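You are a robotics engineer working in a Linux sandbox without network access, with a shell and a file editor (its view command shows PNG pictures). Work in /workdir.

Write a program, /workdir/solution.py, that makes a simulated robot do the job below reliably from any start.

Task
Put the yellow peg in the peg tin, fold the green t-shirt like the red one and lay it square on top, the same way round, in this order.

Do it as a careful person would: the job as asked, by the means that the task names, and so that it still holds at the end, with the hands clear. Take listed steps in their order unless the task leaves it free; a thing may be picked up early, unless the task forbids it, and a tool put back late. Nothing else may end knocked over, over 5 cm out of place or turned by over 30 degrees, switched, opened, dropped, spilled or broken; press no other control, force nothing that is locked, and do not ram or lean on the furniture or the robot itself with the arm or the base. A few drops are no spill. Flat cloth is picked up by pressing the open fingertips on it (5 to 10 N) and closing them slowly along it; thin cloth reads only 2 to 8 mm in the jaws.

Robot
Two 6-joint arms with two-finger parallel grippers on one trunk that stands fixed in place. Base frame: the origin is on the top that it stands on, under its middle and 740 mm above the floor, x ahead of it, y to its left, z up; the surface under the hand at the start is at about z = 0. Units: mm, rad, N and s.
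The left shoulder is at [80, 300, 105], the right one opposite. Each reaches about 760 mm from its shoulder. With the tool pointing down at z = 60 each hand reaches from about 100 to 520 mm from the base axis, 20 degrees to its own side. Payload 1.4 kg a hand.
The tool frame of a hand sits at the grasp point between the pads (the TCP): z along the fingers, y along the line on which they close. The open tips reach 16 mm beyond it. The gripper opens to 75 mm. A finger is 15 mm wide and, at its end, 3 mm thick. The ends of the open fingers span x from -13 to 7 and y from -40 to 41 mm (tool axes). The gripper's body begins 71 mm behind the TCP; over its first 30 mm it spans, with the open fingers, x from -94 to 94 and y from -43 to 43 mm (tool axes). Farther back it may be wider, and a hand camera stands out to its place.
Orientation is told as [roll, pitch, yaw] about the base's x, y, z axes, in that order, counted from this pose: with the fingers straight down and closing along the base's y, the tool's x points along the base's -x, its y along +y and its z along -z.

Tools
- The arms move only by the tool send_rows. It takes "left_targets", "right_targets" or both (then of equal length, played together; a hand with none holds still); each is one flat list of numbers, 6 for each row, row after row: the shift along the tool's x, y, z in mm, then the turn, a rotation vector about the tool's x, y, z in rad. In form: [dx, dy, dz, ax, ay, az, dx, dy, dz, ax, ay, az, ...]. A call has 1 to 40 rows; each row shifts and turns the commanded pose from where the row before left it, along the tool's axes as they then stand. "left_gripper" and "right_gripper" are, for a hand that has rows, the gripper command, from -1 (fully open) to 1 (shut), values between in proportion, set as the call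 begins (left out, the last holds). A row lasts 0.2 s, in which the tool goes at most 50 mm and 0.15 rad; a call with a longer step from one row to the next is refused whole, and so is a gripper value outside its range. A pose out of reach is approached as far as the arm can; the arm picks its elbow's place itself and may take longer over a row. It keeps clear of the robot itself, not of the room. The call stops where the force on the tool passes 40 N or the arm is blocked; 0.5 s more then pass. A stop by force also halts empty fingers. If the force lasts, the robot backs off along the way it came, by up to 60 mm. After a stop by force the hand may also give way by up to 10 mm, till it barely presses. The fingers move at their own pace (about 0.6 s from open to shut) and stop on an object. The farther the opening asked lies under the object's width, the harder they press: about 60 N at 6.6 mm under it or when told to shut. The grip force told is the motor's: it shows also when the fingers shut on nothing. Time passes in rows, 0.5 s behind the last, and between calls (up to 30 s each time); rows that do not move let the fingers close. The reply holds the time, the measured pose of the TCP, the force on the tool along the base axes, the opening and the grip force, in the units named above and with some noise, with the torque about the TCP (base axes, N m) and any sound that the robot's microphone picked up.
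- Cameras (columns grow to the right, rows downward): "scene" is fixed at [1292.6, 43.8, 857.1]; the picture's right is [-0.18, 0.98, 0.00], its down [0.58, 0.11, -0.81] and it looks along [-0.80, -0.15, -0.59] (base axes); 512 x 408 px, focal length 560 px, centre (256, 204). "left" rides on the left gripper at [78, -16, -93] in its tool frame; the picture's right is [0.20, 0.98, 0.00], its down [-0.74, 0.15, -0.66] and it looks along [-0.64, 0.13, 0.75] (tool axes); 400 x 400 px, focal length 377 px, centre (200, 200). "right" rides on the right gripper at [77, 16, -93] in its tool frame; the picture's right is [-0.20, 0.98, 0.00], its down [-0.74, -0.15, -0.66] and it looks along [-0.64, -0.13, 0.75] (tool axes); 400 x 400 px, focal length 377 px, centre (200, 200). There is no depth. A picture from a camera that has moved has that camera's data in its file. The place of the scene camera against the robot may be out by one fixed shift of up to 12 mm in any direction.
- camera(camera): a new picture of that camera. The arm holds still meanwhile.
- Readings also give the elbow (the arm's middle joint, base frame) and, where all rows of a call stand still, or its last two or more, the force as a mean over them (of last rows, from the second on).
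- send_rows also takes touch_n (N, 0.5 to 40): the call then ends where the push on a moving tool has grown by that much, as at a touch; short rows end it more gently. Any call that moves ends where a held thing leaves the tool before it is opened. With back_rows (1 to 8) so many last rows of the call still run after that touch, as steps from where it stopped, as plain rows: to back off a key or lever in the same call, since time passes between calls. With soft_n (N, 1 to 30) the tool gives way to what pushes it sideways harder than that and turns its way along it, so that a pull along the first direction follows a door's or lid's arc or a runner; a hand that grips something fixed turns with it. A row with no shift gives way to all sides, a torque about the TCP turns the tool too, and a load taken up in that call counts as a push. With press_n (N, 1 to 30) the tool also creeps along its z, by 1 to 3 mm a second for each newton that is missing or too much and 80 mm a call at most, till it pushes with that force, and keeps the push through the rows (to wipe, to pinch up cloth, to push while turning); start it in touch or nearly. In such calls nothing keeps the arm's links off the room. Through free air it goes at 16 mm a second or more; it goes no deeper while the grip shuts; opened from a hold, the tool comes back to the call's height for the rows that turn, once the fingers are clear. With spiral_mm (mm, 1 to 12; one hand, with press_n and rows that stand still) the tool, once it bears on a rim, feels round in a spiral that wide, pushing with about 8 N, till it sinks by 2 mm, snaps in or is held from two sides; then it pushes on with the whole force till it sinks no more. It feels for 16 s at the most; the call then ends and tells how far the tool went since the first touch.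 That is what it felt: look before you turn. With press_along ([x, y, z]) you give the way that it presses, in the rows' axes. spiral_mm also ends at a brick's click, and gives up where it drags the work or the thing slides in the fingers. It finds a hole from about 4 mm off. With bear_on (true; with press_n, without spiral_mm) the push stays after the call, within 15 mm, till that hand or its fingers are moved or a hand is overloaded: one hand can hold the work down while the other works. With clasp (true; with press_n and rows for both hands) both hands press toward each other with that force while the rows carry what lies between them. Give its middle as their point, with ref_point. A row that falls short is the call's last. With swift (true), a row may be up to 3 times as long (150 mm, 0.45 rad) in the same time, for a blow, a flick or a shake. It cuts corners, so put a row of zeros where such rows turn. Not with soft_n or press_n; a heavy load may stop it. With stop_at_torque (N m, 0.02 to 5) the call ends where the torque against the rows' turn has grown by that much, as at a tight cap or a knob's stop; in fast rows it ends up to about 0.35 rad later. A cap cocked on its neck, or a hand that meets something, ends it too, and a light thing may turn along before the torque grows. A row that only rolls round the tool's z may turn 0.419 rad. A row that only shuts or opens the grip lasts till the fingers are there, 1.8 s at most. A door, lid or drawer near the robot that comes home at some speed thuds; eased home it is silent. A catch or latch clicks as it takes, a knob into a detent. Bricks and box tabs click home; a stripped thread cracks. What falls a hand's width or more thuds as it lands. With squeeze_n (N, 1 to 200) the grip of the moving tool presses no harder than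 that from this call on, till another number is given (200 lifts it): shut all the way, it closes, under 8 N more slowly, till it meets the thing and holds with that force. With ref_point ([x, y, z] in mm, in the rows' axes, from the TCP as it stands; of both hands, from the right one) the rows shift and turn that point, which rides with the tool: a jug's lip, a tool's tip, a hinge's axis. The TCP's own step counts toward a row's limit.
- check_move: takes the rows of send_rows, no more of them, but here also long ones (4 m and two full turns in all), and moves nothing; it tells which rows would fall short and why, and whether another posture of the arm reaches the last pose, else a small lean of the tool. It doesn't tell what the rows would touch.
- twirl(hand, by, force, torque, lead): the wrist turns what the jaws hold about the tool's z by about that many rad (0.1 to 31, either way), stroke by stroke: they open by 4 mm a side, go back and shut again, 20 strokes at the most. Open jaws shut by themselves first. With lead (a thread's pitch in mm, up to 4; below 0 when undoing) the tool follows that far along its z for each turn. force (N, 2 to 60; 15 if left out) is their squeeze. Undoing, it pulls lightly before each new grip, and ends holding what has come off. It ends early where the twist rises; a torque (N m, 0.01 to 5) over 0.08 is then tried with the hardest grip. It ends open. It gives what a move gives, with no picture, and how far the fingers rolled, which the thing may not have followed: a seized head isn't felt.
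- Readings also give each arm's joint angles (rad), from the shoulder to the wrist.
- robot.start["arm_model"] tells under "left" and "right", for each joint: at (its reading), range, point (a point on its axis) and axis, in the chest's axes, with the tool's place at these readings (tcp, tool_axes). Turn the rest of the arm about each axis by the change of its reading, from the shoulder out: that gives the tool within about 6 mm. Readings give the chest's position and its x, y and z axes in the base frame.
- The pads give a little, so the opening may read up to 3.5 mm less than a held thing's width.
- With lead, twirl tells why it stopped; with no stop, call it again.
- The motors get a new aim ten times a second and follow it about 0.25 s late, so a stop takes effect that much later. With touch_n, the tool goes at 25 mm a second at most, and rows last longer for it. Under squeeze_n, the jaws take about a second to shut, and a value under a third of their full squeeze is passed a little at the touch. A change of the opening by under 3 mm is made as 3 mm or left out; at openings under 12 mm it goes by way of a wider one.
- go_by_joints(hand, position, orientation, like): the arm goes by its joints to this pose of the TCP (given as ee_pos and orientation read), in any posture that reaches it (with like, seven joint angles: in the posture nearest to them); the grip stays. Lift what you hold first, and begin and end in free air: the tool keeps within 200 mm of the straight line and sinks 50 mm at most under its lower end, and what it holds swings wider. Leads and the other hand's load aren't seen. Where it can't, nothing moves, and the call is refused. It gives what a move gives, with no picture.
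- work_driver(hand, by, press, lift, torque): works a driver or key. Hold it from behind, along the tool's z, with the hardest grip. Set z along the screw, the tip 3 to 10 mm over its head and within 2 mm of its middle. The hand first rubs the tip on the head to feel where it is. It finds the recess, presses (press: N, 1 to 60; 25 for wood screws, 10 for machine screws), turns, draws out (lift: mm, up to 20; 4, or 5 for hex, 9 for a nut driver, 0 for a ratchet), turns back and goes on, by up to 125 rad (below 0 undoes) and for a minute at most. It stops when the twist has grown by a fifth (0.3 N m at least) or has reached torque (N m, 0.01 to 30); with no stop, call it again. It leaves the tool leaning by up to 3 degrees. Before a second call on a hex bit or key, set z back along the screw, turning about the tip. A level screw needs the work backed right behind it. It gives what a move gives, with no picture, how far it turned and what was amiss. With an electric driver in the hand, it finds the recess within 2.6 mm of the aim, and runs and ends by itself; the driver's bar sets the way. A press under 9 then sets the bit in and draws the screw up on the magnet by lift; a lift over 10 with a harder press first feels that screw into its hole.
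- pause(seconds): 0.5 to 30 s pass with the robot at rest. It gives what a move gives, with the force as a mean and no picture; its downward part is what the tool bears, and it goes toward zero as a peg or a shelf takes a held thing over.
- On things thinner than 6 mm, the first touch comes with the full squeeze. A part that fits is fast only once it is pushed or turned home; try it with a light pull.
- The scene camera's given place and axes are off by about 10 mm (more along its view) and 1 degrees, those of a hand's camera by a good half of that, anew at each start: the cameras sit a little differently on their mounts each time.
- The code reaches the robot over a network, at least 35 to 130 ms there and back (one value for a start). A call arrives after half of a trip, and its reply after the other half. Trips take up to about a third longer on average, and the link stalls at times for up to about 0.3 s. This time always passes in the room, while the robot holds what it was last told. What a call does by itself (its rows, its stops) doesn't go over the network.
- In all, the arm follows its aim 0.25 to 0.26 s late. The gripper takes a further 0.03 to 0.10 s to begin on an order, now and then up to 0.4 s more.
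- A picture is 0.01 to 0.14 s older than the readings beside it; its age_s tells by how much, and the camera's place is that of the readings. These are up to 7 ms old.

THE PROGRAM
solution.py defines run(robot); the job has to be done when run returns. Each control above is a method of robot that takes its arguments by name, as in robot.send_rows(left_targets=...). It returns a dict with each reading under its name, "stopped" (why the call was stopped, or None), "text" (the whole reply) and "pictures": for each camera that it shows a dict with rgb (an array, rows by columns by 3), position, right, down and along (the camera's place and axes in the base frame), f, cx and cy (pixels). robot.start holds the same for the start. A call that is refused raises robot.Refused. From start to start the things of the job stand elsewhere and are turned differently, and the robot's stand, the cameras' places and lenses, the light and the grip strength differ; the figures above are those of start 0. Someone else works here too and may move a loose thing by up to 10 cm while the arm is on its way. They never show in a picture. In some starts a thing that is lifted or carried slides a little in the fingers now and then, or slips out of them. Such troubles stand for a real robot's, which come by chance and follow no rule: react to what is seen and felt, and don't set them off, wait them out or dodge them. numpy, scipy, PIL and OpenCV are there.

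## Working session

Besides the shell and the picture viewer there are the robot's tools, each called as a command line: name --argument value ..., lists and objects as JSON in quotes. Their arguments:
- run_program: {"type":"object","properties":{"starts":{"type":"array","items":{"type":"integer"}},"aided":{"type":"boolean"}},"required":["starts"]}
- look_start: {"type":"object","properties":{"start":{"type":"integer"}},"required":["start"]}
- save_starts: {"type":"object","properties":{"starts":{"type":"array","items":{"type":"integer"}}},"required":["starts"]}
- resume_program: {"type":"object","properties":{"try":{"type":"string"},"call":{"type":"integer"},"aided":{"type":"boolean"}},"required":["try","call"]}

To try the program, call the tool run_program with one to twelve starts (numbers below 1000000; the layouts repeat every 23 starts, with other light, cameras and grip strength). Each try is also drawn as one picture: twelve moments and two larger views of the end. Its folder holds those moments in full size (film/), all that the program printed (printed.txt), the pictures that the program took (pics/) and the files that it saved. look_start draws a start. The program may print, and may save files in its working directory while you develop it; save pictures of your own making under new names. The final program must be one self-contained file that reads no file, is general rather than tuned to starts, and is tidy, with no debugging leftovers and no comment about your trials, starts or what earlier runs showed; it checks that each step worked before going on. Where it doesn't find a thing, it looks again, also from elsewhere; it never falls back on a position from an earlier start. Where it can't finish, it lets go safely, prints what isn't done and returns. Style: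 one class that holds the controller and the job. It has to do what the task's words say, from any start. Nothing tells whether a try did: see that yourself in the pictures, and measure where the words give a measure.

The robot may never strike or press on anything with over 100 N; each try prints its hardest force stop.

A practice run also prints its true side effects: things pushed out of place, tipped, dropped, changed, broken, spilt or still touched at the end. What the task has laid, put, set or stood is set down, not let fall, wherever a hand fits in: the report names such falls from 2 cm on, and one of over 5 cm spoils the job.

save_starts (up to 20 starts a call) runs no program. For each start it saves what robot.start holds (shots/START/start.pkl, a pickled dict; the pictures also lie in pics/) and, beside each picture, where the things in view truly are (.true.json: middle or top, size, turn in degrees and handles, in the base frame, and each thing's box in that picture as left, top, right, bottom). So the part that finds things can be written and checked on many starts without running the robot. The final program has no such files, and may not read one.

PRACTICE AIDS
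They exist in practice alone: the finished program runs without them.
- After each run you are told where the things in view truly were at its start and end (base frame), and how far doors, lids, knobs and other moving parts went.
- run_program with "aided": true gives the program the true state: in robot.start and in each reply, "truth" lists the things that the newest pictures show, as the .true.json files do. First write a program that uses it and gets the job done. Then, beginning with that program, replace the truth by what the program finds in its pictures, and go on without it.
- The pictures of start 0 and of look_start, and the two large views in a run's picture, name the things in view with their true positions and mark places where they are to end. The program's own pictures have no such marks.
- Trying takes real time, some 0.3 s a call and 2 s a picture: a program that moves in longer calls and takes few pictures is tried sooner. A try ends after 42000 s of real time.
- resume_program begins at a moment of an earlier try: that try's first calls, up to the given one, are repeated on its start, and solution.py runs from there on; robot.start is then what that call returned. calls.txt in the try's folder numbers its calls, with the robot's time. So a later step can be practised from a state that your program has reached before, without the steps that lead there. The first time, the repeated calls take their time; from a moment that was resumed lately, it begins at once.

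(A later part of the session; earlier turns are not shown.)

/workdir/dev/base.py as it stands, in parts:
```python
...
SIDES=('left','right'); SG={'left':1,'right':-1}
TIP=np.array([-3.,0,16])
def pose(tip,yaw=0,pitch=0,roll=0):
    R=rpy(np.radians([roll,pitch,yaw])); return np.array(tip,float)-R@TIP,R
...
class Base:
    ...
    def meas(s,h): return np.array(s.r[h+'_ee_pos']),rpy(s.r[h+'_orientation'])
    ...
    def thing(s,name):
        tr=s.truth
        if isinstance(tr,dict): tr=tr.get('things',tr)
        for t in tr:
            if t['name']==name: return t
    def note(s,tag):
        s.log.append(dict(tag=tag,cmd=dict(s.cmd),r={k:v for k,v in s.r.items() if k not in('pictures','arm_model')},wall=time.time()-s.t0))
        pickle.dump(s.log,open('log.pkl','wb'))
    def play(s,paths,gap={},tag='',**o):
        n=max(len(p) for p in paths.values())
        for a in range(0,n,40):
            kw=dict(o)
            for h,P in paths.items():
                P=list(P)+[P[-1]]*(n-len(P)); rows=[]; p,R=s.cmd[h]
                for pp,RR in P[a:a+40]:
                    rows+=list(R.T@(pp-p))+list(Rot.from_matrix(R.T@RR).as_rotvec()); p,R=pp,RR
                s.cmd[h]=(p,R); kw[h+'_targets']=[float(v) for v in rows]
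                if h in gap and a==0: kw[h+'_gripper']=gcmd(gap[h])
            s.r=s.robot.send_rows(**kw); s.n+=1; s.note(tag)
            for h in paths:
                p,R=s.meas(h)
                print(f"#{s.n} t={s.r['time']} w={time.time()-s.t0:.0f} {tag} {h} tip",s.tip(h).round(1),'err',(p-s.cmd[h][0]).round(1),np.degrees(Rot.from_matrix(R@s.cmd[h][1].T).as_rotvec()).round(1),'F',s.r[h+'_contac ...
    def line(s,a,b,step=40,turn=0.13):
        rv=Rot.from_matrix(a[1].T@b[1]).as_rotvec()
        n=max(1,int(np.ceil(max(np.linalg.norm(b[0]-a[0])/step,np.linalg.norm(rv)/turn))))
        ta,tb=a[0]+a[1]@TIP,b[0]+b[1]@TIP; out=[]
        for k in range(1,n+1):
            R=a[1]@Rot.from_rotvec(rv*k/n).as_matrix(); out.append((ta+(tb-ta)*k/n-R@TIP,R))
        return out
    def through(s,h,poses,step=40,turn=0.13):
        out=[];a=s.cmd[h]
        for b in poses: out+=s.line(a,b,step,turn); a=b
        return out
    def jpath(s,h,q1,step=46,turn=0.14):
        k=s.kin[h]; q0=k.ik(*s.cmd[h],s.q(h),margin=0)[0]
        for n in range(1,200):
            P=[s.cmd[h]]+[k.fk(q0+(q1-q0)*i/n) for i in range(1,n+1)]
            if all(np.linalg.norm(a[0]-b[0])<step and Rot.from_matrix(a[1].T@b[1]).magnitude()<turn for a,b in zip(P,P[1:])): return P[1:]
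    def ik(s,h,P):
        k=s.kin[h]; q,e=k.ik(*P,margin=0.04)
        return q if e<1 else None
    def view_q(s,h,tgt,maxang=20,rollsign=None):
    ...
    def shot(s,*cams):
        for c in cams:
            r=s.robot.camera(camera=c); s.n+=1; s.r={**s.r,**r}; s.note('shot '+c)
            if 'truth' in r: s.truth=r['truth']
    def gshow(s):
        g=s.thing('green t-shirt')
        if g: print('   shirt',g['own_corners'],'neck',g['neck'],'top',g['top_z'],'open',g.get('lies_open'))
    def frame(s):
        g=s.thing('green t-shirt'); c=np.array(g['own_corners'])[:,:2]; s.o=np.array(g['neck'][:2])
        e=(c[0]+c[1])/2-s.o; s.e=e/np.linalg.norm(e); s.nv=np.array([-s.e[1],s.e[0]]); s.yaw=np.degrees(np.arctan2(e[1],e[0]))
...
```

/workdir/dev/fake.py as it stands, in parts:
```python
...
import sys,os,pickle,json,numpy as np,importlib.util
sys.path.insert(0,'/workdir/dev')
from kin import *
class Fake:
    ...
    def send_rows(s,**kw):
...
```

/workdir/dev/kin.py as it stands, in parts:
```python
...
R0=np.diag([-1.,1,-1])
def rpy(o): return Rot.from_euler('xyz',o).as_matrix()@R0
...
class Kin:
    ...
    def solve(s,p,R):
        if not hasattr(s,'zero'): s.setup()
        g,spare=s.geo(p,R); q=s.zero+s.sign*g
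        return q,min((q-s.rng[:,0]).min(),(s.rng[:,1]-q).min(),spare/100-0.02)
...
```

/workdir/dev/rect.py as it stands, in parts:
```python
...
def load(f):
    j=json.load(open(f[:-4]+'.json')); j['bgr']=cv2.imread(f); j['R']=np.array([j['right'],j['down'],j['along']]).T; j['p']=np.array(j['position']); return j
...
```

View /workdir/view/t.png

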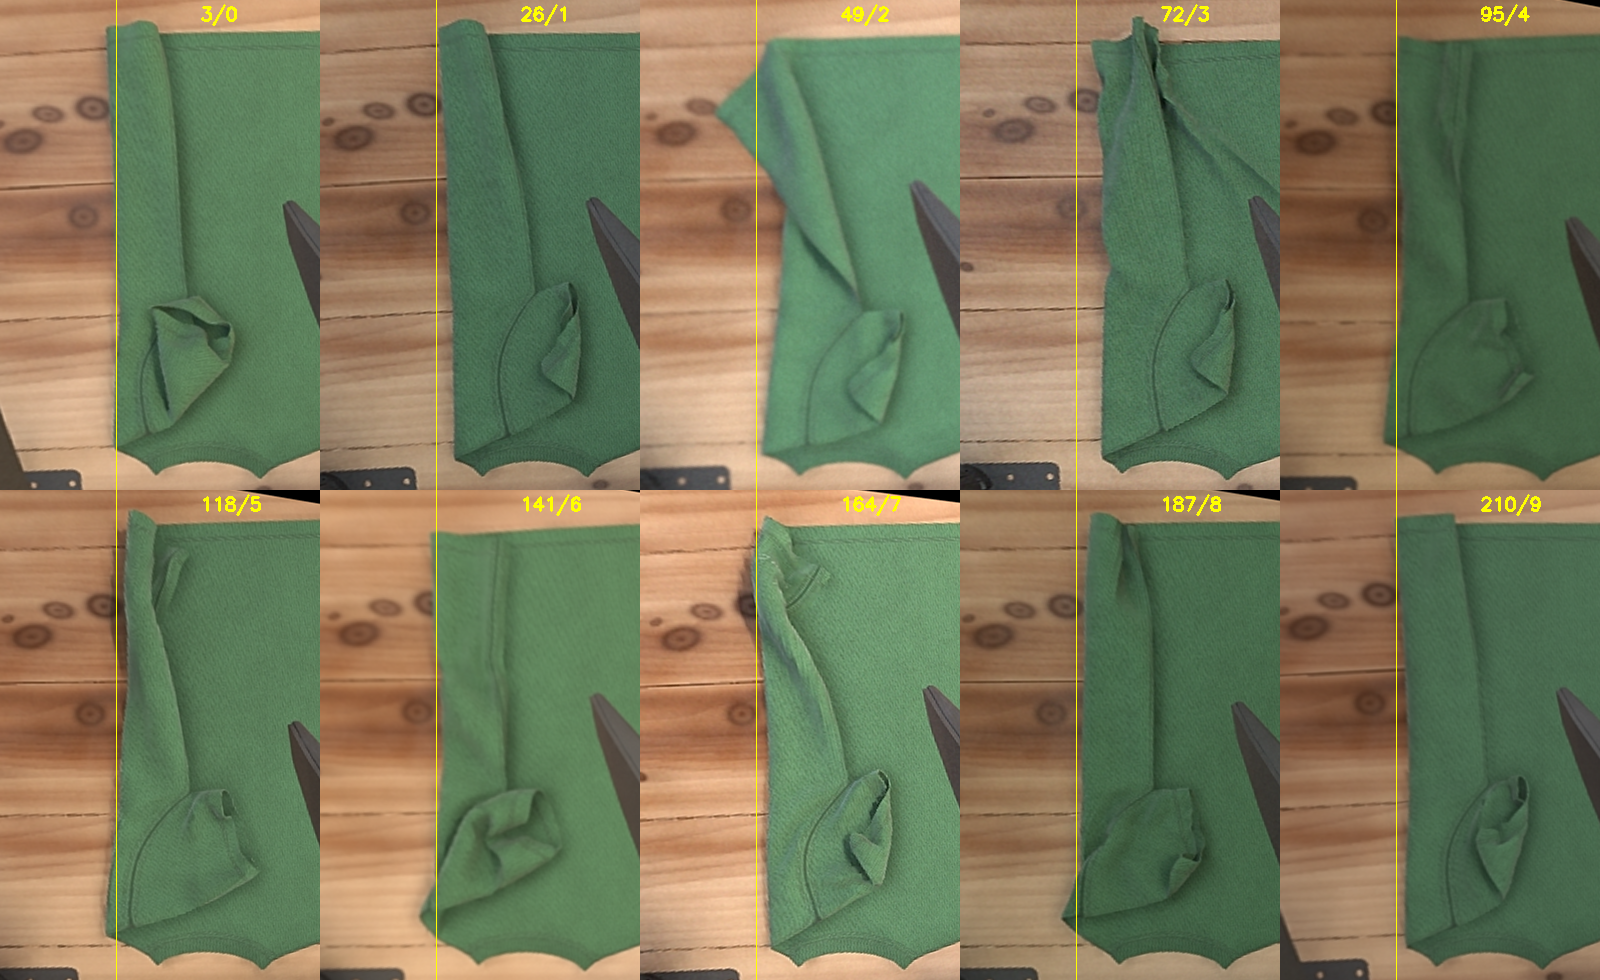

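```bash
cd /workdir; for s in 3 210 118; do echo == $s; cat runs/007_start$s/out.txt; done
```

```text
== 3
#1 t=6.2 w=16 view right tip [218.7 -73.5 408.3] err [ 0.5  1.9 -0.2] [ 0.6  0.6 -0.2] F [1.0, 0.1, -0.8] gap 74.9 
   shirt [[532.0, 208.0, 2.0], [523.0, -125.0, 2.0], [174.0, -201.0, 3.0], [189.0, 303.0, 2.0]] neck [93.0, 54.0, 2.0] top 8.0 open 1.0
#3 t=8.8 w=49 approach left tip [236.  270.4   6.3] err [-0.4 -1.4 14.3] [-0.4 -0.4 -0. ] F [-0.7, 0.7, 2.1] gap 40.0 
#5 t=10.5 w=141 close left tip [236.  270.5   5.4] err [-0.3 -1.3 14.2] [-0.4 -0.2 -0.1] F [-1.7, 0.5, 5.3] gap 1.6 
#6 t=13.1 w=275 arc left tip [207.9  21.1  25.5] err [-0.9  3.4  9.6] [ 0.2  0.8 -0.1] F [-1.4, 4.4, -1.0] gap 1.6 
#8 t=16.4 w=357 release left tip [332.3 380.4 140.3] err [ 2.2  0.3 10.3] [ 0.5 -0.2 -0.1] F [-4.4, -2.3, -4.2] gap 29.8 
   shirt [[526.0, 91.0, 8.0], [517.0, -121.0, 2.0], [170.0, -189.0, 2.0], [224.0, 54.0, 23.0]] neck [97.0, 67.0, 2.0] top 35.0 open 0.79
== 210
#1 t=6.0 w=22 view right tip [218.1 -72.9 407. ] err [ 0.1  2.7 -1.7] [ 0.4  0.6 -0.4] F [-0.6, 1.4, 3.1] gap 75.1 
   shirt [[532.0, 208.0, 2.0], [523.0, -125.0, 2.0], [174.0, -201.0, 3.0], [189.0, 303.0, 2.0]] neck [93.0, 54.0, 2.0] top 8.0 open 1.0
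#3 t=8.5 w=61 approach left tip [238.2 270.6   4. ] err [ 1.8 -1.3 12. ] [-0.3 -0.3 -0.2] F [-1.6, 0.9, 14.7] gap 40.0 
#5 t=14.7 w=396 close left tip [239.1 271.9   4.3] err [ 2.7 -0.1 13.1] [ 0.2 -0.5 -0.2] F [-1.8, 1.3, 15.5] gap 3.2 
#6 t=16.3 w=470 arc left tip [214.1  23.2  16. ] err [ 0.2  5.6 -0. ] [ 0.3  0.2 -0.3] F [-1.4, 5.0, -0.5] gap 3.2 
#8 t=19.6 w=542 release left tip [328.9 380.4 127.6] err [-1.2  0.2 -2.4] [ 0.5 -0.2  0.2] F [-4.2, -2.2, -3.9] gap 30.2 
   shirt [[523.0, 84.0, 8.0], [512.0, -115.0, 2.0], [167.0, -180.0, 1.0], [207.0, 71.0, 30.0]] neck [93.0, 76.0, 2.0] top 34.0 open 0.76
== 118
#1 t=6.0 w=15 view right tip [218.4 -71.9 406.9] err [ 0.3  3.6 -1.6] [ 0.7  0.6 -0.3] F [0.1, 1.3, 2.9] gap 75.0 
   shirt [[532.0, 208.0, 2.0], [523.0, -125.0, 2.0], [174.0, -201.0, 3.0], [189.0, 303.0, 2.0]] neck [93.0, 54.0, 2.0] top 8.0 open 1.0
#3 t=8.4 w=44 approach left tip [515.2 200.4   8. ] err [ 7.5 -0.5 19.8] [-0.6 -1.5 -0.4] F [3.4, -0.3, 9.5] gap 40.0 
#5 t=10.4 w=158 close left tip [518.9 194.2   8.7] err [10.8 -6.4 21. ] [-1.9 -3.2 -0.4] F [2.7, -0.7, 8.0] gap 1.8 
#6 t=12.8 w=315 arc left tip [501.2  92.4  21.3] err [-2.9  2.3  5.3] [-0.3  0.1 -0.1] F [-5.8, 4.4, -1.1] gap 1.8 
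#8 t=16.1 w=387 release left tip [333.3 378.1 131.9] err [ 3.2 -2.1  1.8] [ 0.5 -0.4  0.2] F [3.8, 0.6, 1.4] gap 29.8 
   shirt [[514.0, 93.0, 16.0], [537.0, -109.0, 2.0], [189.0, -193.0, 2.0], [225.0, 296.0, 2.0]] neck [105.0, 61.0, 2.0] top 27.0 open 0.96
#10 t=18.5 w=418 approach left tip [270.2 264.6   3.5] err [ 0.9  0.  11.5] [-0.6 -0.7  0.1] F [1.0, 0.9, 12.7] gap 39.7 
#12 t=20.4 w=505 close left tip [270.6 257.1   3.4] err [ 1.3 -6.9 12.1] [-2.8 -0.8 -0.1] F [-2.8, -0.4, 12.3] gap 2.2 
#13 t=23.7 w=612 arc left tip [217.6  28.8  17.4] err [-1.6  1.5  1.5] [-0.3  0.4  0. ] F [-0.7, 2.3, 0.3] gap 2.2 
#15 t=27.0 w=655 release left tip [328.1 379.3 129.9] err [-1.9 -0.8 -0.1] [ 0.5 -0.   0. ] F [0.4, -1.9, -0.4] gap 30.2 
   shirt [[509.0, 82.0, 9.0], [537.0, -109.0, 2.0], [187.0, -192.0, 2.0], [187.0, 22.0, 18.0]] neck [109.0, 64.0, 2.0] top 40.0 open 0.78
```

```bash
cd /workdir; cat > /tmp/a.py <<'E'
import sys; sys.path.insert(0,'/workdir/dev')
from base import *
import json
for i in range(23):
    T={}
    for c in ('scene','left','right'):
        for t in json.load(open(f'/workdir/shots/{i}/pics/000_{c}.true.json'))['things']: T[t['name']]=t
    r=T['red t-shirt'] if 'red t-shirt' in T else [v for k,v in T.items() if 'red' in k][0]
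    g=T['green t-shirt']; a=np.radians(r['yaw']-90); c=np.array(r['centre'][:2]); e=np.array([np.cos(a),np.sin(a)])
    far=c+114*e-[60,300]; near=c-114*e-[60,300]
    tin=[v for k,v in T.items() if 'tin' in k][0]
    print(i,'pile',r['centre'],round(r['yaw']-90),'far r',round(np.hypot(*far)),'az',round(np.degrees(np.arctan2(far[1],far[0]))),'near r',round(np.hypot(*near)),'neck',g['neck'][:2],'tin',tin['centre'][:2],tin['yaw'])
st=pickle.load(open('/workdir/shots/3/start.pkl','rb'))
K={h:Kin(st,h) for h in SIDES}
for lean in (20,30,40):
  for yc in (0,100,190):
    for z in (5,100,200):
        ok=[x for x in range(60,700,10) if all(K[h].solve(*pose([x,yc+SG[h]*70,z],-90*SG[h],-lean))[1]>0.04 for h in SIDES)]
        print(lean,yc,z,(ok[0],ok[-1],len(ok)*10) if ok else None)
E
python3 /tmp/a.py
cat > solution.py <<'E'
import sys; sys.path.insert(0,'/workdir/dev')
from base import *
class J(Base):
    def go(s):
        for x,yc in ((110,50),(300,50),(480,50),(250,150)):
          for lean in (15,25,35):
            out=[]
            for half in (50,60,70,80,90):
                kw={}
                for h in SIDES:
                    P=[pose([x,yc+SG[h]*160,80],-90*SG[h],-lean),pose([x,yc+SG[h]*half,30],-90*SG[h],-lean)]
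                    rows=[]; p,R=s.cmd[h]
                    for pp,RR in P: rows+=list(R.T@(pp-p))+list(Rot.from_matrix(R.T@RR).as_rotvec()); p,R=pp,RR
                    kw[h+'_targets']=[float(v) for v in rows]
                try: t=s.robot.check_move(**kw)['text']
                except Exception as e: t=repr(e)
                print(x,yc,lean,half,t[:300].replace('\n',' | '))
def run(robot): J(robot).go()
E
```

```text
Traceback (most recent call last):
  File "/tmp/a.py", line 12, in <module>
    print(i,'pile',r['centre'],round(r['yaw']-90),'far r',round(np.hypot(*far)),'az',round(np.degrees(np.arctan2(far[1],far[0]))),'near r',round(np.hypot(*near)),'neck',g['neck'][:2],'tin',tin['centre'][:2],tin['yaw'])
                                                                                                                                                                                             ~~~^^^^^^^^^^
KeyError: 'centre'
```

run_program --starts '[3]' --aided true

```text
start 3: the program ran to its end; ended at 7 s after 60 calls; force stops 0; side effects: none; picture: runs/008_start3/film.png
truly, at the start (base frame, mm): yellow peg middle [563.0, -205.0, 8.0], turned -58.0 degrees; camp tin top [492.0, -324.0, 4.0], turned 95.0 degrees; green t-shirt middle [296.0, 48.0, 2.0], its own corners (two of the hem, then the upper outer ends) [[532.0, 208.0, 2.0], [523.0, -125.0, 2.0], [174.0, -201.0, 3.0], [189.0, 303.0, 2.0]], the middle of its top edge [93.0, 54.0, 2.0], 100% lying open; dolly peg middle [487.0, -343.0, 12.0], turned 5.0 degrees; peg tin middle [492.0, -324.0, 18.0], turned 95.0 degrees; dolly peg middle [501.0, -361.0, 12.0], turned -175.0 degrees; folded red t-shirt middle [444.0, 461.0, 31.0], turned 104.0 degrees; folded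 blue t-shirt middle [442.0, 463.0, 10.0], turned 102.0 degrees; lamp battery middle [270.0, -620.0, 141.0], turned 94.0 degrees; battery charger middle [440.0, -680.0, 150.0], turned -90.0 degrees; lamp battery middle [270.0, -700.0, 141.0], turned 97.0 degrees
truly, at the end (base frame, mm): yellow peg middle [563.0, -205.0, 8.0], turned -58.0 degrees; camp tin top [492.0, -324.0, 4.0], turned 95.0 degrees; green t-shirt middle [296.0, 48.0, 2.0], its own corners (two of the hem, then the upper outer ends) [[532.0, 208.0, 2.0], [523.0, -125.0, 2.0], [174.0, -201.0, 3.0], [189.0, 303.0, 2.0]], the middle of its top edge [93.0, 54.0, 2.0], 100% lying open; dolly peg middle [487.0, -343.0, 12.0], turned 5.0 degrees; peg tin middle [492.0, -324.0, 18.0], turned 95.0 degrees; dolly peg middle [501.0, -361.0, 12.0], turned -175.0 degrees; folded red t-shirt middle [444.0, 461.0, 31.0], turned 104.0 degrees; folded blue t-shirt middle [442.0, 463.0, 10.0], turned 102.0 degrees; lamp battery middle [270.0, -620.0, 141.0], turned 94.0 degrees; battery charger middle [440.0, -680.0, 150.0], turned -90.0 degrees; lamp battery middle [270.0, -700.0, 141.0], turned 97.0 degrees
```

```bash
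cd /workdir; cut -c1-210 runs/008_start3/out.txt
```

```text
110 50 15 50 left hand would fall short: row 1, 2 (row 1: the arm would meet the robot's body; short by 18.0 mm and 0.105 rad; another posture of the arm reaches the last pose)
110 50 15 60 left hand would fall short: row 1, 2 (row 1: the arm would meet the robot's body; short by 18.0 mm and 0.105 rad; another posture of the arm reaches the last pose)
110 50 15 70 left hand would fall short: row 1, 2 (row 1: the arm would meet the robot's body; short by 18.0 mm and 0.105 rad; no clear posture reaches the last pose from here; it does with the tool turned by [
110 50 15 80 left hand would fall short: row 1, 2 (row 1: the arm would meet the robot's body; short by 18.0 mm and 0.105 rad; no clear posture reaches the last pose from here; it does with the tool turned by [
110 50 15 90 left hand would fall short: row 1, 2 (row 1: the arm would meet the robot's body; short by 18.0 mm and 0.105 rad; no clear posture reaches the last pose from here; it does with the tool turned by [
110 50 25 50 left hand would fall short: row 1, 2 (row 1: the arm would meet the robot's body; short by 18.0 mm and 0.105 rad; no clear posture reaches the last pose from here; it does with the tool turned by [
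110 50 25 60 left hand would fall short: row 1, 2 (row 1: the arm would meet the robot's body; short by 18.0 mm and 0.105 rad; no clear posture reaches the last pose from here; it does with the tool turned by [
110 50 25 70 left hand would fall short: row 1, 2 (row 1: the arm would meet the robot's body; short by 18.0 mm and 0.105 rad; no clear posture reaches the last pose from here; it does with the tool turned by [
110 50 25 80 left hand would fall short: row 1, 2 (row 1: the arm would meet the robot's body; short by 18.0 mm and 0.105 rad; no clear posture reaches the last pose from here; it does with the tool turned by [
110 50 25 90 left hand would fall short: row 1, 2 (row 1: the arm would meet the robot's body; short by 18.0 mm and 0.105 rad; no clear posture reaches the last pose from here; it does with the tool turned by [
110 50 35 50 left hand would fall short: row 1, 2 (row 1: the arm would meet the robot's body; short by 23.0 mm and 0.122 rad; no clear posture reaches the last pose from here; it does with the tool turned by [
110 50 35 60 left hand would fall short: row 1, 2 (row 1: the arm would meet the robot's body; short by 23.0 mm and 0.122 rad; no clear posture reaches the last pose from here; it does with the tool turned by [
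110 50 35 70 left hand would fall short: row 1, 2 (row 1: the arm would meet the robot's body; short by 23.0 mm and 0.122 rad; no clear posture reaches the last pose from here; it does with the tool turned by [
110 50 35 80 left hand would fall short: row 1, 2 (row 1: the arm would meet the robot's body; short by 23.0 mm and 0.122 rad; no clear posture reaches the last pose from here; it does with the tool turned by [
110 50 35 90 left hand would fall short: row 1, 2 (row 1: the arm would meet the robot's body; short by 23.0 mm and 0.122 rad; no clear posture reaches the last pose from here; it does with the tool turned by [
300 50 15 50 left hand would fall short: row 2 (row 2: the arm would meet the other arm; short by 22.0 mm and 0.0 rad; another posture of the arm reaches the last pose) | right hand would fall short: row 2 (row
300 50 15 60 every row is in reach
300 50 15 70 every row is in reach
300 50 15 80 every row is in reach
300 50 15 90 every row is in reach
300 50 25 50 every row is in reach
300 50 25 60 every row is in reach
300 50 25 70 every row is in reach
300 50 25 80 every row is in reach
300 50 25 90 every row is in reach
300 50 35 50 every row is in reach
300 50 35 60 every row is in reach
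300 50 35 70 every row is in reach
300 50 35 80 every row is in reach
300 50 35 90 every row is in reach
480 50 15 50 left hand would fall short: row 2 (row 2: the arm would meet the other arm; short by 11.0 mm and 0.0 rad; another posture of the arm reaches the last pose) | right hand would fall short: row 2 (row
480 50 15 60 every row is in reach
480 50 15 70 every row is in reach
480 50 15 80 every row is in reach
480 50 15 90 every row is in reach
480 50 25 50 every row is in reach
480 50 25 60 every row is in reach
480 50 25 70 every row is in reach
480 50 25 80 every row is in reach
480 50 25 90 every row is in reach
480 50 35 50 every row is in reach
480 50 35 60 every row is in reach
480 50 35 70 every row is in reach
480 50 35 80 every row is in reach
480 50 35 90 every row is in reach
250 150 15 50 left hand would fall short: row 2 (row 2: the arm would meet the other arm; short by 13.0 mm and 0.0 rad; another posture of the arm reaches the last pose) | right hand would fall short: row 2 (ro
250 150 15 60 every row is in reach
250 150 15 70 every row is in reach
250 150 15 80 every row is in reach
250 150 15 90 every row is in reach
250 150 25 50 every row is in reach
250 150 25 60 every row is in reach
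250 150 25 70 every row is in reach
250 150 25 80 every row is in reach
250 150 25 90 every row is in reach
250 150 35 50 every row is in reach
250 150 35 60 every row is in reach
250 150 35 70 every row is in reach
250 150 35 80 every row is in reach
250 150 35 90 every row is in reach
```

```bash
cd /workdir; sed -i "s/tin\['centre'\]\[:2\],tin\['yaw'\]/tin.get('centre',tin.get('top'))[:2],tin['yaw']/; s/if 'tin' in k/if 'peg tin' in k/" /tmp/a.py; python3 /tmp/a.py
cat > solution.py <<'E'
import sys; sys.path.insert(0,'/workdir/dev')
from base import *
class J(Base):
    def go(s):
        h='left'
        for yaw,lean,z in ((-90,20,5),(-90,20,60),(-90,10,5),(0,0,5),(-90,25,150)):
          print('yaw',yaw,'lean',lean,'z',z)
          for y in range(300,-41,-40):
            out=''
            for x in range(70,280,25):
                P=[pose([330,y,z+40],yaw,-lean),pose([x,y,z],yaw,-lean)]
                rows=[]; p,R=s.cmd[h]
                for pp,RR in P: rows+=list(R.T@(pp-p))+list(Rot.from_matrix(R.T@RR).as_rotvec()); p,R=pp,RR
                t=s.robot.check_move(left_targets=[float(v) for v in rows])['text']
                out+=' .' if 'every row' in t else ' B' if 'body' in t else ' O' if 'other arm' in t else ' x'
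                out+='k' if s.kin[h].solve(*P[1])[1]<0.02 else ' '
            print(y,out)
def run(robot): J(robot).go()
E
```

```text
0 pile [502.0, 479.0, 31.0] 8 far r 588 az 19 near r 367 neck [216.0, 60.0] tin [386.0, -327.0] 112.0
1 pile [439.0, 394.0, 31.0] -1 far r 501 az 11 near r 282 neck [125.0, 80.0] tin [369.0, -279.0] 101.0
2 pile [320.0, 418.0, 31.0] 6 far r 395 az 19 near r 181 neck [134.0, 28.0] tin [428.0, -303.0] 96.0
3 pile [444.0, 461.0, 31.0] 14 far r 529 az 21 near r 304 neck [93.0, 54.0] tin [492.0, -324.0] 95.0Traceback (most recent call last):
  File "/tmp/a.py", line 8, in <module>
    r=T['red t-shirt'] if 'red t-shirt' in T else [v for k,v in T.items() if 'red' in k][0]
                                                  ~~~~~~~~~~~~~~~~~~~~~~~~~~~~~~~~~~~~~~^^^
IndexError: list index out of range
```

run_program --starts '[3]'

```text
start 3: the program ran to its end; ended at 45 s after 405 calls; force stops 0; side effects: none; picture: runs/009_start3/film.png
truly, at the start (base frame, mm): yellow peg middle [563.0, -205.0, 8.0], turned -58.0 degrees; camp tin top [492.0, -324.0, 4.0], turned 95.0 degrees; green t-shirt middle [296.0, 48.0, 2.0], its own corners (two of the hem, then the upper outer ends) [[532.0, 208.0, 2.0], [523.0, -125.0, 2.0], [174.0, -201.0, 3.0], [189.0, 303.0, 2.0]], the middle of its top edge [93.0, 54.0, 2.0], 100% lying open; dolly peg middle [487.0, -343.0, 12.0], turned 5.0 degrees; peg tin middle [492.0, -324.0, 18.0], turned 95.0 degrees; dolly peg middle [501.0, -361.0, 12.0], turned -175.0 degrees; folded red t-shirt middle [444.0, 461.0, 31.0], turned 104.0 degrees; folded blue t-shirt middle [442.0, 463.0, 10.0], turned 102.0 degrees; lamp battery middle [270.0, -620.0, 141.0], turned 94.0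 degrees; battery charger middle [440.0, -680.0, 150.0], turned -90.0 degrees; lamp battery middle [270.0, -700.0, 141.0], turned 97.0 degrees
truly, at the end (base frame, mm): yellow peg middle [563.0, -205.0, 8.0], turned -58.0 degrees; camp tin top [492.0, -324.0, 4.0], turned 95.0 degrees; green t-shirt middle [296.0, 48.0, 2.0], its own corners (two of the hem, then the upper outer ends) [[532.0, 208.0, 2.0], [523.0, -125.0, 2.0], [174.0, -201.0, 3.0], [189.0, 303.0, 2.0]], the middle of its top edge [93.0, 54.0, 2.0], 100% lying open; dolly peg middle [487.0, -343.0, 12.0], turned 5.0 degrees; peg tin middle [492.0, -324.0, 18.0], turned 95.0 degrees; dolly peg middle [501.0, -361.0, 12.0], turned -175.0 degrees; folded red t-shirt middle [444.0, 461.0, 31.0], turned 104.0 degrees; folded blue t-shirt middle [442.0, 463.0, 10.0], turned 102.0 degrees; lamp battery middle [270.0, -620.0, 141.0], turned 94.0 degrees; battery charger middle [440.0, -680.0, 150.0], turned -90.0 degrees; lamp battery middle [270.0, -700.0, 141.0], turned 97.0 degrees
```

```bash
cd /workdir; cut -c1-210 runs/009_start3/out.txt
```

```text
yaw -90 lean 20 z 5
300  Bk Bk B  B  B  .  .  .  . 
260  B  B  B  B  B  .  .  .  . 
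220  B  B  B  B  .  .  .  .  . 
180  B  B  B  B  .  .  .  .  . 
140  B  B  B  B  .  .  .  .  . 
100  B  B  .  .  .  .  .  .  . 
60  B  .  .  .  .  .  .  .  . 
20  B  B  .  .  .  .  .  .  . 
-20  B  B  .  .  .  .  .  .  . 
yaw -90 lean 20 z 60
300  Bk Bk Bk B  B  .  .  .  . 
260  B  Bk B  B  B  .  .  .  . 
220  B  B  B  B  .  .  .  .  . 
180  B  B  B  .  .  .  .  .  . 
140  B  B  B  .  .  .  .  .  . 
100  .  .  .  .  .  .  .  .  . 
60  .  .  .  .  .  .  .  .  . 
20  B  .  .  .  .  .  .  .  . 
-20  B  .  .  .  .  .  .  .  . 
yaw -90 lean 10 z 5
300  Bk B  B  B  B  .  .  .  . 
260  B  B  B  B  B  .  .  .  . 
220  B  B  B  B  .  .  .  .  . 
180  B  B  B  B  .  .  .  .  . 
140  B  B  B  .  .  .  .  .  . 
100  B  .  .  .  .  .  .  .  . 
60  B  B  .  .  .  .  .  .  . 
20  B  B  .  .  .  .  .  .  . 
-20  B  B  .  .  .  .  .  .  . 
yaw 0 lean 0 z 5
300  B  B  B  B  B  B  B  .  . 
260  B  B  B  B  B  .  .  .  . 
220  B  B  B  .  .  .  .  .  . 
180  B  B  .  .  .  .  .  .  . 
140  B  B  .  .  .  .  .  .  . 
100  .  .  .  .  .  .  .  .  . 
60  .  .  .  .  .  .  .  .  . 
20  B  B  .  .  .  .  .  .  . 
-20  .  .  .  .  .  .  .  .  . 
yaw -90 lean 25 z 150
300  xk xk xk xk xk xk xk xk xk
260  xk xk xk xk xk xk xk xk x 
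220  x  xk xk xk x  x  x  x  x 
180  .  .  .  .  .  .  .  .  . 
140  .  .  .  .  .  .  .  .  . 
100  .  .  .  .  .  .  .  .  . 
60  .  .  .  .  .  .  .  .  . 
20  .  .  .  .  .  .  .  .  . 
-20  .  .  .  .  .  .  .  .  . 
```

```bash
cd /workdir; cat > /tmp/a.py <<'E'
import sys; sys.path.insert(0,'/workdir/dev')
from base import *
import json,glob
L={}
for i in range(23):
    T={}
    for j in (i,i+23):
      for f in glob.glob(f'/workdir/shots/{j}/pics/*.true.json'):
        for t in json.load(open(f))['things']: T[t['name']]=t
    L[i]=T
    g=T['green t-shirt']; tin=T.get('peg tin'); r=T.get('folded red t-shirt'); c=np.array(g['own_corners'])[:,:2]; e=(c[0]+c[1])/2-g['neck'][:2]
    print(i,'neck',g['neck'][:2],round(np.degrees(np.arctan2(e[1],e[0]))),'tin',tin and (tin['centre'][:2],tin['yaw']),'peg',T['yellow peg']['centre'][:2],T['yellow peg']['yaw'],end=' ')
    if r:
        a=np.radians(r['yaw']-90); c=np.array(r['centre'][:2]); e=np.array([np.cos(a),np.sin(a)])
        far=c+114*e-[60,300]; near=c-114*e-[60,300]
        print('pile',r['centre'][:2],round(r['yaw']-90),'far r',round(np.hypot(*far)),'az',round(np.degrees(np.arctan2(far[1],far[0]))),'near r',round(np.hypot(*near)),end='')
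    print()
pickle.dump(L,open('/workdir/dev/layouts.pkl','wb'))
st=pickle.load(open('/workdir/shots/3/start.pkl','rb'))
K={h:Kin(st,h) for h in SIDES}
for lean in (15,25,35):
  for yc in (0,100,190):
    for z in (5,100,200):
        ok=[x for x in range(60,700,10) if all(K[h].solve(*pose([x,yc+SG[h]*70,z],-90*SG[h],-lean))[1]>0.04 for h in SIDES)]
        print(lean,yc,z,(ok[0],ok[-1],len(ok)*10) if ok else None)
E
python3 /tmp/a.py
```

```text
0 neck [216.0, 60.0] 0 tin ([386.0, -327.0], 112.0) peg [463.0, -185.0] -22.0 pile [502.0, 479.0] 8 far r 588 az 19 near r 367
1 neck [125.0, 80.0] -2 tin ([369.0, -279.0], 101.0) peg [559.0, -326.0] -97.0 pile [439.0, 394.0] -1 far r 501 az 11 near r 282
2 neck [134.0, 28.0] 0 tin ([428.0, -303.0], 96.0) peg [523.0, -414.0] -25.0 pile [320.0, 418.0] 6 far r 395 az 19 near r 181
3 neck [93.0, 54.0] -2 tin ([492.0, -324.0], 95.0) peg [563.0, -205.0] -58.0 pile [444.0, 461.0] 14 far r 529 az 21 near r 304
4 neck [155.0, 197.0] -4 tin ([326.0, -231.0], 99.0) peg [503.0, -175.0] -135.0 
5 neck [163.0, 133.0] -1 tin ([286.0, -239.0], 84.0) peg [425.0, -208.0] -144.0 
6 neck [258.0, 14.0] 1 tin ([359.0, -364.0], 106.0) peg [498.0, -290.0] -80.0 pile [366.0, 442.0] -20 far r 426 az 14 near r 269
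7 neck [145.0, 163.0] -2 tin ([326.0, -161.0], 94.0) peg [523.0, -215.0] -65.0 pile [422.0, 504.0] 12 far r 525 az 26 near r 309
8 neck [183.0, 148.0] 2 tin ([391.0, -140.0], 93.0) peg [462.0, -295.0] -125.0 pile [495.0, 546.0] 2 far r 603 az 24 near r 402
9 neck [126.0, 150.0] -3 tin ([307.0, -227.0], 50.0) peg [523.0, -134.0] 166.0 pile [226.0, 561.0] 17 far r 403 az 47 near r 235
10 neck [152.0, 134.0] 2 tin ([302.0, -185.0], 91.0) peg [453.0, -163.0] 39.0 
11 neck [143.0, 8.0] 4 tin ([385.0, -307.0], 68.0) peg [503.0, -252.0] 91.0 pile [362.0, 424.0] -9 far r 428 az 14 near r 237
12 neck [142.0, 42.0] 4 tin ([351.0, -311.0], 124.0) peg [511.0, -317.0] 84.0 pile [362.0, 487.0] -19 far r 436 az 20 near r 297
13 neck [128.0, 167.0] 1 tin ([308.0, -237.0], 71.0) peg [542.0, -146.0] 111.0 
14 neck [232.0, 61.0] -4 tin ([478.0, -224.0], 78.0) peg [489.0, -406.0] -56.0 pile [431.0, 445.0] 25 far r 512 az 22 near r 285
15 neck [123.0, 158.0] -3 tin ([347.0, -225.0], 119.0) peg [482.0, -188.0] 67.0 pile [231.0, 582.0] 11 far r 415 az 47 near r 267
16 neck [143.0, 148.0] 0 tin ([317.0, -258.0], 102.0) peg [473.0, -204.0] -53.0 pile [453.0, 532.0] 28 far r 570 az 30 near r 343
17 neck [152.0, 184.0] -1 tin ([469.0, -116.0], 96.0) peg [515.0, -236.0] 60.0 
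18 neck [153.0, 129.0] 4 tin ([312.0, -202.0], 112.0) peg [427.0, -303.0] -94.0 pile [449.0, 556.0] -30 far r 527 az 22 near r 427
19 neck [119.0, 45.0] 5 tin ([352.0, -314.0], 55.0) peg [509.0, -238.0] 66.0 pile [486.0, 396.0] 4 far r 550 az 11 near r 324
20 neck [122.0, 175.0] -2 tin ([404.0, -212.0], 94.0) peg [550.0, -78.0] 119.0 
21 neck [127.0, 183.0] -4 tin ([395.0, -203.0], 111.0) peg [565.0, -92.0] -67.0 pile [323.0, 544.0] -1 far r 448 az 33 near r 288
22 neck [136.0, 184.0] -5 tin ([262.0, -186.0], 66.0) peg [464.0, -291.0] -58.0 pile [467.0, 524.0] 8 far r 573 az 25 near r 360
15 0 5 (60, 520, 470)
15 0 100 (60, 460, 410)
15 0 200 (60, 240, 190)
15 100 5 (60, 460, 410)
15 100 100 (60, 400, 350)
15 100 200 None
15 190 5 (60, 370, 320)
15 190 100 (150, 300, 160)
15 190 200 None
25 0 5 (60, 540, 490)
25 0 100 (60, 490, 440)
25 0 200 (60, 360, 310)
25 100 5 (60, 490, 440)
25 100 100 (60, 440, 390)
25 100 200 (60, 70, 20)
25 190 5 (100, 420, 330)
25 190 100 (170, 370, 210)
25 190 200 None
35 0 5 (60, 550, 500)
35 0 100 (60, 520, 470)
35 0 200 (60, 420, 370)
35 100 5 (60, 520, 470)
35 100 100 (60, 480, 430)
35 100 200 (60, 330, 280)
35 190 5 (140, 470, 340)
35 190 100 (210, 420, 220)
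35 190 200 None
```

```bash
cd /workdir; cat >> dev/base.py <<'E'
    def aim(s,h,tip,yaw=0,pitch=0,roll=0,margin=0.08):
        """pose with the least extra outward lean that the arm can reach"""
        tip=np.array(tip,float); R=rpy(np.radians([roll,pitch,yaw])); d=tip[:2]-[60,300*SG[h]]; ax=np.array([d[1],-d[0],0])/np.linalg.norm(d)
        best=None
        for t in np.radians(np.arange(0,80,1.0)):
            RR=Rot.from_rotvec(ax*t).as_matrix()@R; P=(tip-RR@TIP,RR); m=s.kin[h].solve(*P)[1]
            if m>margin: return P
            if best is None or m>best[0]: best=(m,P)
        print('no reach',h,tip,yaw,best[0]); return best[1]
    def dense(s,h,poses,step=48,turn=0.145): return s.through(h,poses,step,turn)
E
cat > solution.py <<'E'
import sys; sys.path.insert(0,'/workdir/dev')
from base import *
F=94.5
def arc(a,b,peak,n=12,z0=14,z1=16):
    a,b=np.array(a,float),np.array(b,float); out=[]
    for t in np.linspace(0,np.pi,n+1)[1:]:
        w=(1-np.cos(t))/2; p=a+(b-a)*w; z=z0+(z1-z0)*w
        out.append((p[0],p[1],z+(peak-z)*np.sin(t),w))
    return out
class J(Base):
    def reframe(s,i):
        g=s.thing('green t-shirt'); s.o=np.array(g['neck'][:2]); c=np.array(g['own_corners'])[1-i if i<2 else slice(0,2),:2]
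        if i==2: c=c.mean(0)
        c=c-s.o; a=np.arctan2(c[1],c[0])+[1,-1,0][i]*np.arctan2(166.5,434.5)
        s.e=np.array([np.cos(a),np.sin(a)]); s.nv=np.array([-s.e[1],s.e[0]]); s.yaw=np.degrees(a); print('frame',s.o,round(s.yaw,1))
    def view(s,h,u=250,v=0):
        return s.jpath(h,s.view_q(h,s.W(u,v,0),35,SG[h]))
    def pinch(s,h,P,opening,depth,other=None):
        path=s.jpath(h,s.ik(h,P(60))); path+=s.line(path[-1],P(14),25); path+=s.line(path[-1],P(depth),12)
        s.play({h:path},{h:opening},'approach'); s.shot(h)
        s.play({h:[P(depth-0.2*i) for i in range(1,5)]},{h:0},'close')
    def side(s,h,k):
        sg=SG[h]; o='right' if sg>0 else 'left'
        a=(137,222) if k==2 else (139,226); op=40 if k==2 else 36
        b=(a[0]-17,2*F-a[1]+22); y0=-25 if k==3 else 0; tilt=35 if k==4 else 0
        P=lambda u,v,z,w=0: s.aim(h,s.W(u,sg*v,z),s.yaw+sg*y0*(1-2*w),-8,sg*tilt*w)
        s.pinch(h,lambda z:P(*a,z),op,-8)
        n={1:4,2:6}.get(k,9)
        W=[P(*a,14)]+[P(*w) for w in arc(a,b,58,n=n)]
        s.play({h:W if n<9 else s.dense(h,W)},tag='arc',**({'swift':True} if n<9 else {})); s.shot(o)
        Q=lambda dv,z:P(b[0],b[1]-dv,z,1)
        W=[Q(3,17),Q(9,17)]+([Q(12,40),Q(14,70)] if k==5 else [Q(25,18),Q(45,22),Q(60,35),Q(65,70)])
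        s.play({h:s.dense(h,W)},{h:18},'release')
        s.play({h:s.jpath(h,s.ik(h,pose([330,380*sg,130],0,-15)))},tag='away'); s.shot(o); s.gshow()
    def cross(s,kind,peak,n):
        h='left'
        a,b=((10,0),(425,0)) if kind=='B' else ((426,0),(12,0))
        P=lambda u,v,z,w=0: s.aim(h,s.W(u,v,z),s.yaw-90,-10 if kind=='B' else -30+20*w)
        s.pinch(h,lambda z:P(*a,z),40,-8 if kind=='B' else -12)
        W=[P(*a,16)]+[P(*w) for w in arc(a,b,peak,n=n,z1=24)]
        if n<9: s.play({h:s.dense(h,W,145,.44)},tag='arc',swift=True)
        else:
            s.play({h:s.dense(h,W[:n*2//3+1])},tag='arc'); s.shot('right','scene')
            s.play({h:s.dense(h,W[n*2//3+1:])},tag='arc')
        s.shot('right'); d=1 if kind=='B' else -0.3
        Q=lambda du,z:P(b[0]+d*du,0,z,1)
        s.play({h:s.dense(h,[Q(3,24),Q(9,24),Q(25,25),Q(40,35),Q(45,80)])},{h:18},'release')
        s.play({h:s.jpath(h,s.ik(h,pose([330,380,130],0,-15)))},tag='away'); s.shot('right','scene'); s.gshow()
    def carry(s,kind,tilt):
        h='left'; d=1 if kind=='B' else -1; u=217-d*3+d*8
        g=s.thing('green t-shirt'); print(g)
        P=lambda du,z: s.aim(h,s.W(u+d*du,0,z),s.yaw-90,-8,0)
        def P(du,z,t=tilt):
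            R=Rot.from_rotvec(np.r_[s.nv,0]*np.radians(-d*t)).as_matrix()@rpy(np.radians([0,-8,s.yaw-90])); e=np.degrees(Rot.from_matrix(R@R0).as_euler('xyz'))
            return s.aim(h,s.W(u+d*du,0,z),e[2],e[1],e[0])
        up=25*np.sin(np.radians(tilt))
        s.pinch(h,lambda z:P(0,z+up),50,-8); s.shot('right')
        s.play({h:s.dense(h,[P(0,30),P(15,70,0),P(50,140,0),P(90,210,0),P(110,270,0)])},tag='lift'); s.shot('right','scene')
        r=s.red; a=np.radians(r['yaw']-90); e=np.array([np.cos(a),np.sin(a),0]); c=np.r_[r['centre'][:2],0]
        t0=s.W(u+d*110,0,270); t1=c-e*135+[0,0,275]; y0=s.yaw-90; y1=r['yaw']
        s.play({h:s.dense(h,[s.aim(h,t0+(t1-t0)*w,y0+(y1-y0)*w,0) for w in np.linspace(0,1,25)[1:]])},tag='turn'); s.shot('right','scene')
        W=[s.aim(h,c+e*x+[0,0,z],y1,0) for x,z in((-100,258),(-60,238),(-20,212),(20,180),(55,140),(80,105),(97,72),(104,52))]
        s.play({h:s.dense(h,W)},tag='lay'); s.shot('right','scene')
        W=[s.aim(h,c+e*x+[0,0,z],y1,0) for x,z in((107,52),(113,52),(130,54),(145,62),(150,100))]
        s.play({h:s.dense(h,W)},{h:24},'release')
        s.play({h:s.jpath(h,s.view_q(h,c+[0,0,50],30,-1))},tag='view'); s.shot('left','scene'); s.gshow(); print(s.thing('green t-shirt'),s.thing('folded red t-shirt'))
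    def go(s):
        s.frame(); k=(s.start-3)//23
        s.red=pickle.load(open('/workdir/dev/layouts.pkl','rb'))[3]['folded red t-shirt']
        s.play({'right':s.view('right',260,100)},tag='view'); s.shot('right'); s.gshow()
        s.side('left',k%6); s.reframe(0)
        s.play({'right':s.jpath('right',s.ik('right',pose([300,-250,130],0,-15)))},tag='down')
        s.play({'left':s.view('left',260,-60)},tag='view'); s.shot('left')
        s.side('right',k%6); s.reframe(2)
        s.play({'left':s.jpath('left',s.ik('left',pose([300,330,130],0,-15)))},tag='down')
        s.play({'right':s.jpath('right',s.view_q('right',s.W(230,40,0),48,-1))},tag='view'); s.shot('right')
        kind,peak,n=[('B',60,15),('B',110,15),('B',170,15),('B',110,6),('A',60,15),('A',110,15),('A',170,15),('A',110,6),('B',80,6),('B',170,6),('B',85,15),('A',80,6)][k]
        s.cross(kind,peak,n); s.carry(kind,[10,30][k%2] if kind=='B' else 0)
def run(robot): J(robot).go()
E
python3 dev/fake.py 3 26 49 72 95 118 141 164 187 210 233 256 2>&1 | grep -v '^#\|shirt\|frame' | head -50; python3 dev/fake.py 3 | cut -c1-100
```

```text
===== 3
===== 26
===== 49
===== 72
===== 95
===== 118
===== 141
===== 164
===== 187
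===== 210
===== 233
===== 256
===== 3
#1 t=6.0 w=0 view right tip [223.9 -84.2 397.9] err [-0.1  0.1 -0. ] [ 0.  0. -0.] F [-0.5, 1.4, 0.5
   shirt [[532.0, 208.0, 2.0], [523.0, -125.0, 2.0], [174.0, -201.0, 3.0], [189.0, 303.0, 2.0]] neck
#3 t=8.4 w=0 approach left tip [238.4 275.9  -8. ] err [-0. -0. -0.] [0. 0. 0.] F [0.7, -0.5, 0.2] g
#5 t=9.8 w=0 close left tip [238.4 275.9  -8.8] err [-0. -0. -0.] [0. 0. 0.] F [0.7, -0.5, 0.2] gap 
#6 t=12.4 w=0 arc left tip [214.5  35.5  16. ] err [-0.  0. -0.] [ 0. -0.  0.] F [0.7, -0.5, 0.2] ga
#8 t=14.2 w=0 release left tip [212.6 -29.5  70. ] err [-0.  0. -0.] [ 0. -0.  0.] F [0.7, -0.5, 0.2
#9 t=17.2 w=0 away left tip [330. 380. 130.] err [ 0. -0. -0.] [ 0.  0. -0.] F [0.7, -0.5, 0.2] gap 
   shirt [[532.0, 208.0, 2.0], [523.0, -125.0, 2.0], [174.0, -201.0, 3.0], [189.0, 303.0, 2.0]] neck
frame [93. 54.] -1.6
#11 t=22.8 w=0 down right tip [ 300. -250.  130.] err [-0. -0. -0.] [ 0. -0.  0.] F [-0.5, 1.4, 0.5]
#12 t=26.2 w=0 view left tip [202.3 104.1 389.9] err [-0. -0. -0.] [ 0. -0.  0.] F [0.7, -0.5, 0.2] 
#14 t=28.2 w=0 approach right tip [ 225.5 -175.9   -8. ] err [-0. -0. -0.] [ 0. -0. -0.] F [-0.5, 1.
#16 t=29.6 w=0 close right tip [ 225.5 -175.9   -8.8] err [-0. -0. -0.] [ 0. -0. -0.] F [-0.5, 1.4, 
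#17 t=32.2 w=0 arc right tip [215.3  65.5  16. ] err [-0.1 -0.  -0. ] [ 0. -0. -0.] F [-0.5, 1.4, 0.
#19 t=34.0 w=0 release right tip [217.2 130.5  70. ] err [-0.1 -0.   0. ] [ 0. -0. -0.] F [-0.5, 1.4
#20 t=37.6 w=1 away right tip [ 330. -380.  130.] err [ 0. -0. -0.] [0. 0. 0.] F [-0.5, 1.4, 0.5] ga
   shirt [[532.0, 208.0, 2.0], [523.0, -125.0, 2.0], [174.0, -201.0, 3.0], [189.0, 303.0, 2.0]] neck
frame [93. 54.] -1.6
#22 t=40.8 w=1 down left tip [300. 330. 130.] err [ 0. -0. -0.] [0. 0. 0.] F [0.7, -0.5, 0.2] gap 18
#23 t=46.4 w=1 view right tip [224.  -98.8 367.4] err [-0.1  0.1 -0. ] [ 0.  0. -0.] F [-0.5, 1.4, 0
#25 t=50.2 w=1 approach left tip [103.   53.7  -8. ] err [-0.  0. -0.] [ 0. -0. -0.] F [0.7, -0.5, 0
#27 t=51.6 w=1 close left tip [103.   53.7  -8.8] err [-0.  0. -0.] [ 0. -0. -0.] F [0.7, -0.5, 0.2]
#28 t=54.4 w=1 arc left tip [414.1  44.7  54.9] err [ 0. -0.  0.] [ 0. -0. -0.] F [0.7, -0.5, 0.2] g
#31 t=56.0 w=1 arc left tip [517.9  41.8  24. ] err [ 0. -0.  0.] [ 0. -0. -0.] F [0.7, -0.5, 0.2] g
#33 t=57.6 w=1 release left tip [562.8  40.5  80. ] err [ 0. -0.  0.] [ 0. -0. -0.] F [0.7, -0.5, 0.
#34 t=60.6 w=1 away left tip [330. 380. 130.] err [ 0. -0. -0.] [ 0.  0. -0.] F [0.7, -0.5, 0.2] gap
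   shirt [[532.0, 208.0, 2.0], [523.0, -125.0, 2.0], [174.0, -201.0, 3.0], [189.0, 303.0, 2.0]] neck
{'name': 'green t-shirt', 'centre': [296.0, 48.0, 2.0], 'corners': [[174.0, -201.0, 3.0], [523.0, -1
#37 t=64.4 w=1 approach left tip [314.9  47.6  -3.7] err [-0. -0.  0.] [ 0. -0.  0.] F [0.7, -0.5, 0
#39 t=65.8 w=1 close left tip [314.9  47.6  -4.5] err [-0. -0.  0.] [ 0. -0.  0.] F [0.7, -0.5, 0.2]
#41 t=68.2 w=1 lift left tip [424.9  44.4 270. ] err [ 0. -0.  0.] [ 0. -0.  0.] F [0.7, -0.5, 0.2] 
#44 t=73.8 w=1 turn left tip [313.  428.3 275. ] err [-0. -0. -0.] [0. 0. 0.] F [0.7, -0.5, 0.2] gap
#47 t=76.6 w=1 lay left tip [544.9 486.1  52. ] err [-0. -0.  0.] [0. 0. 0.] F [0.7, -0.5, 0.2] gap 
#50 t=78.2 w=1 release left tip [589.5 497.3 100. ] err [-0. -0.  0.] [0. 0. 0.] F [0.7, -0.5, 0.2] 
#51 t=84.6 w=1 view left tip [274.8 418.7 355.3] err [ 0. -0. -0.] [0. 0. 0.] F [0.7, -0.5, 0.2] gap
   shirt [[532.0, 208.0, 2.0], [523.0, -125.0, 2.0], [174.0, -201.0, 3.0], [189.0, 303.0, 2.0]] neck
{'name': 'green t-shirt', 'centre': [296.0, 48.0, 2.0], 'corners': [[174.0, -201.0, 3.0], [523.0, -1
```

```bash
cd /workdir; python3 - <<'E'
p='dev/base.py'; t=open(p).read()
t=t.replace("""s.r=s.robot.send_rows(**kw); s.n+=1; s.note(tag)
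""","""s.r=s.robot.send_rows(**kw); s.n+=1; s.note(tag)
            if s.r['stopped'] or 'out of reach' in s.r['text']:
                print('!!',s.r['text'][:300].replace('\\n',' | '))
                for h in paths:
                    if np.linalg.norm(s.meas(h)[0]-s.cmd[h][0])>20: s.cmd[h]=s.meas(h)
""")
open(p,'w').write(t)
E
python3 dev/fake.py 3 | tail -1 | cut -c1-100
```

```text
{'name': 'green t-shirt', 'centre': [296.0, 48.0, 2.0], 'corners': [[174.0, -201.0, 3.0], [523.0, -1
```

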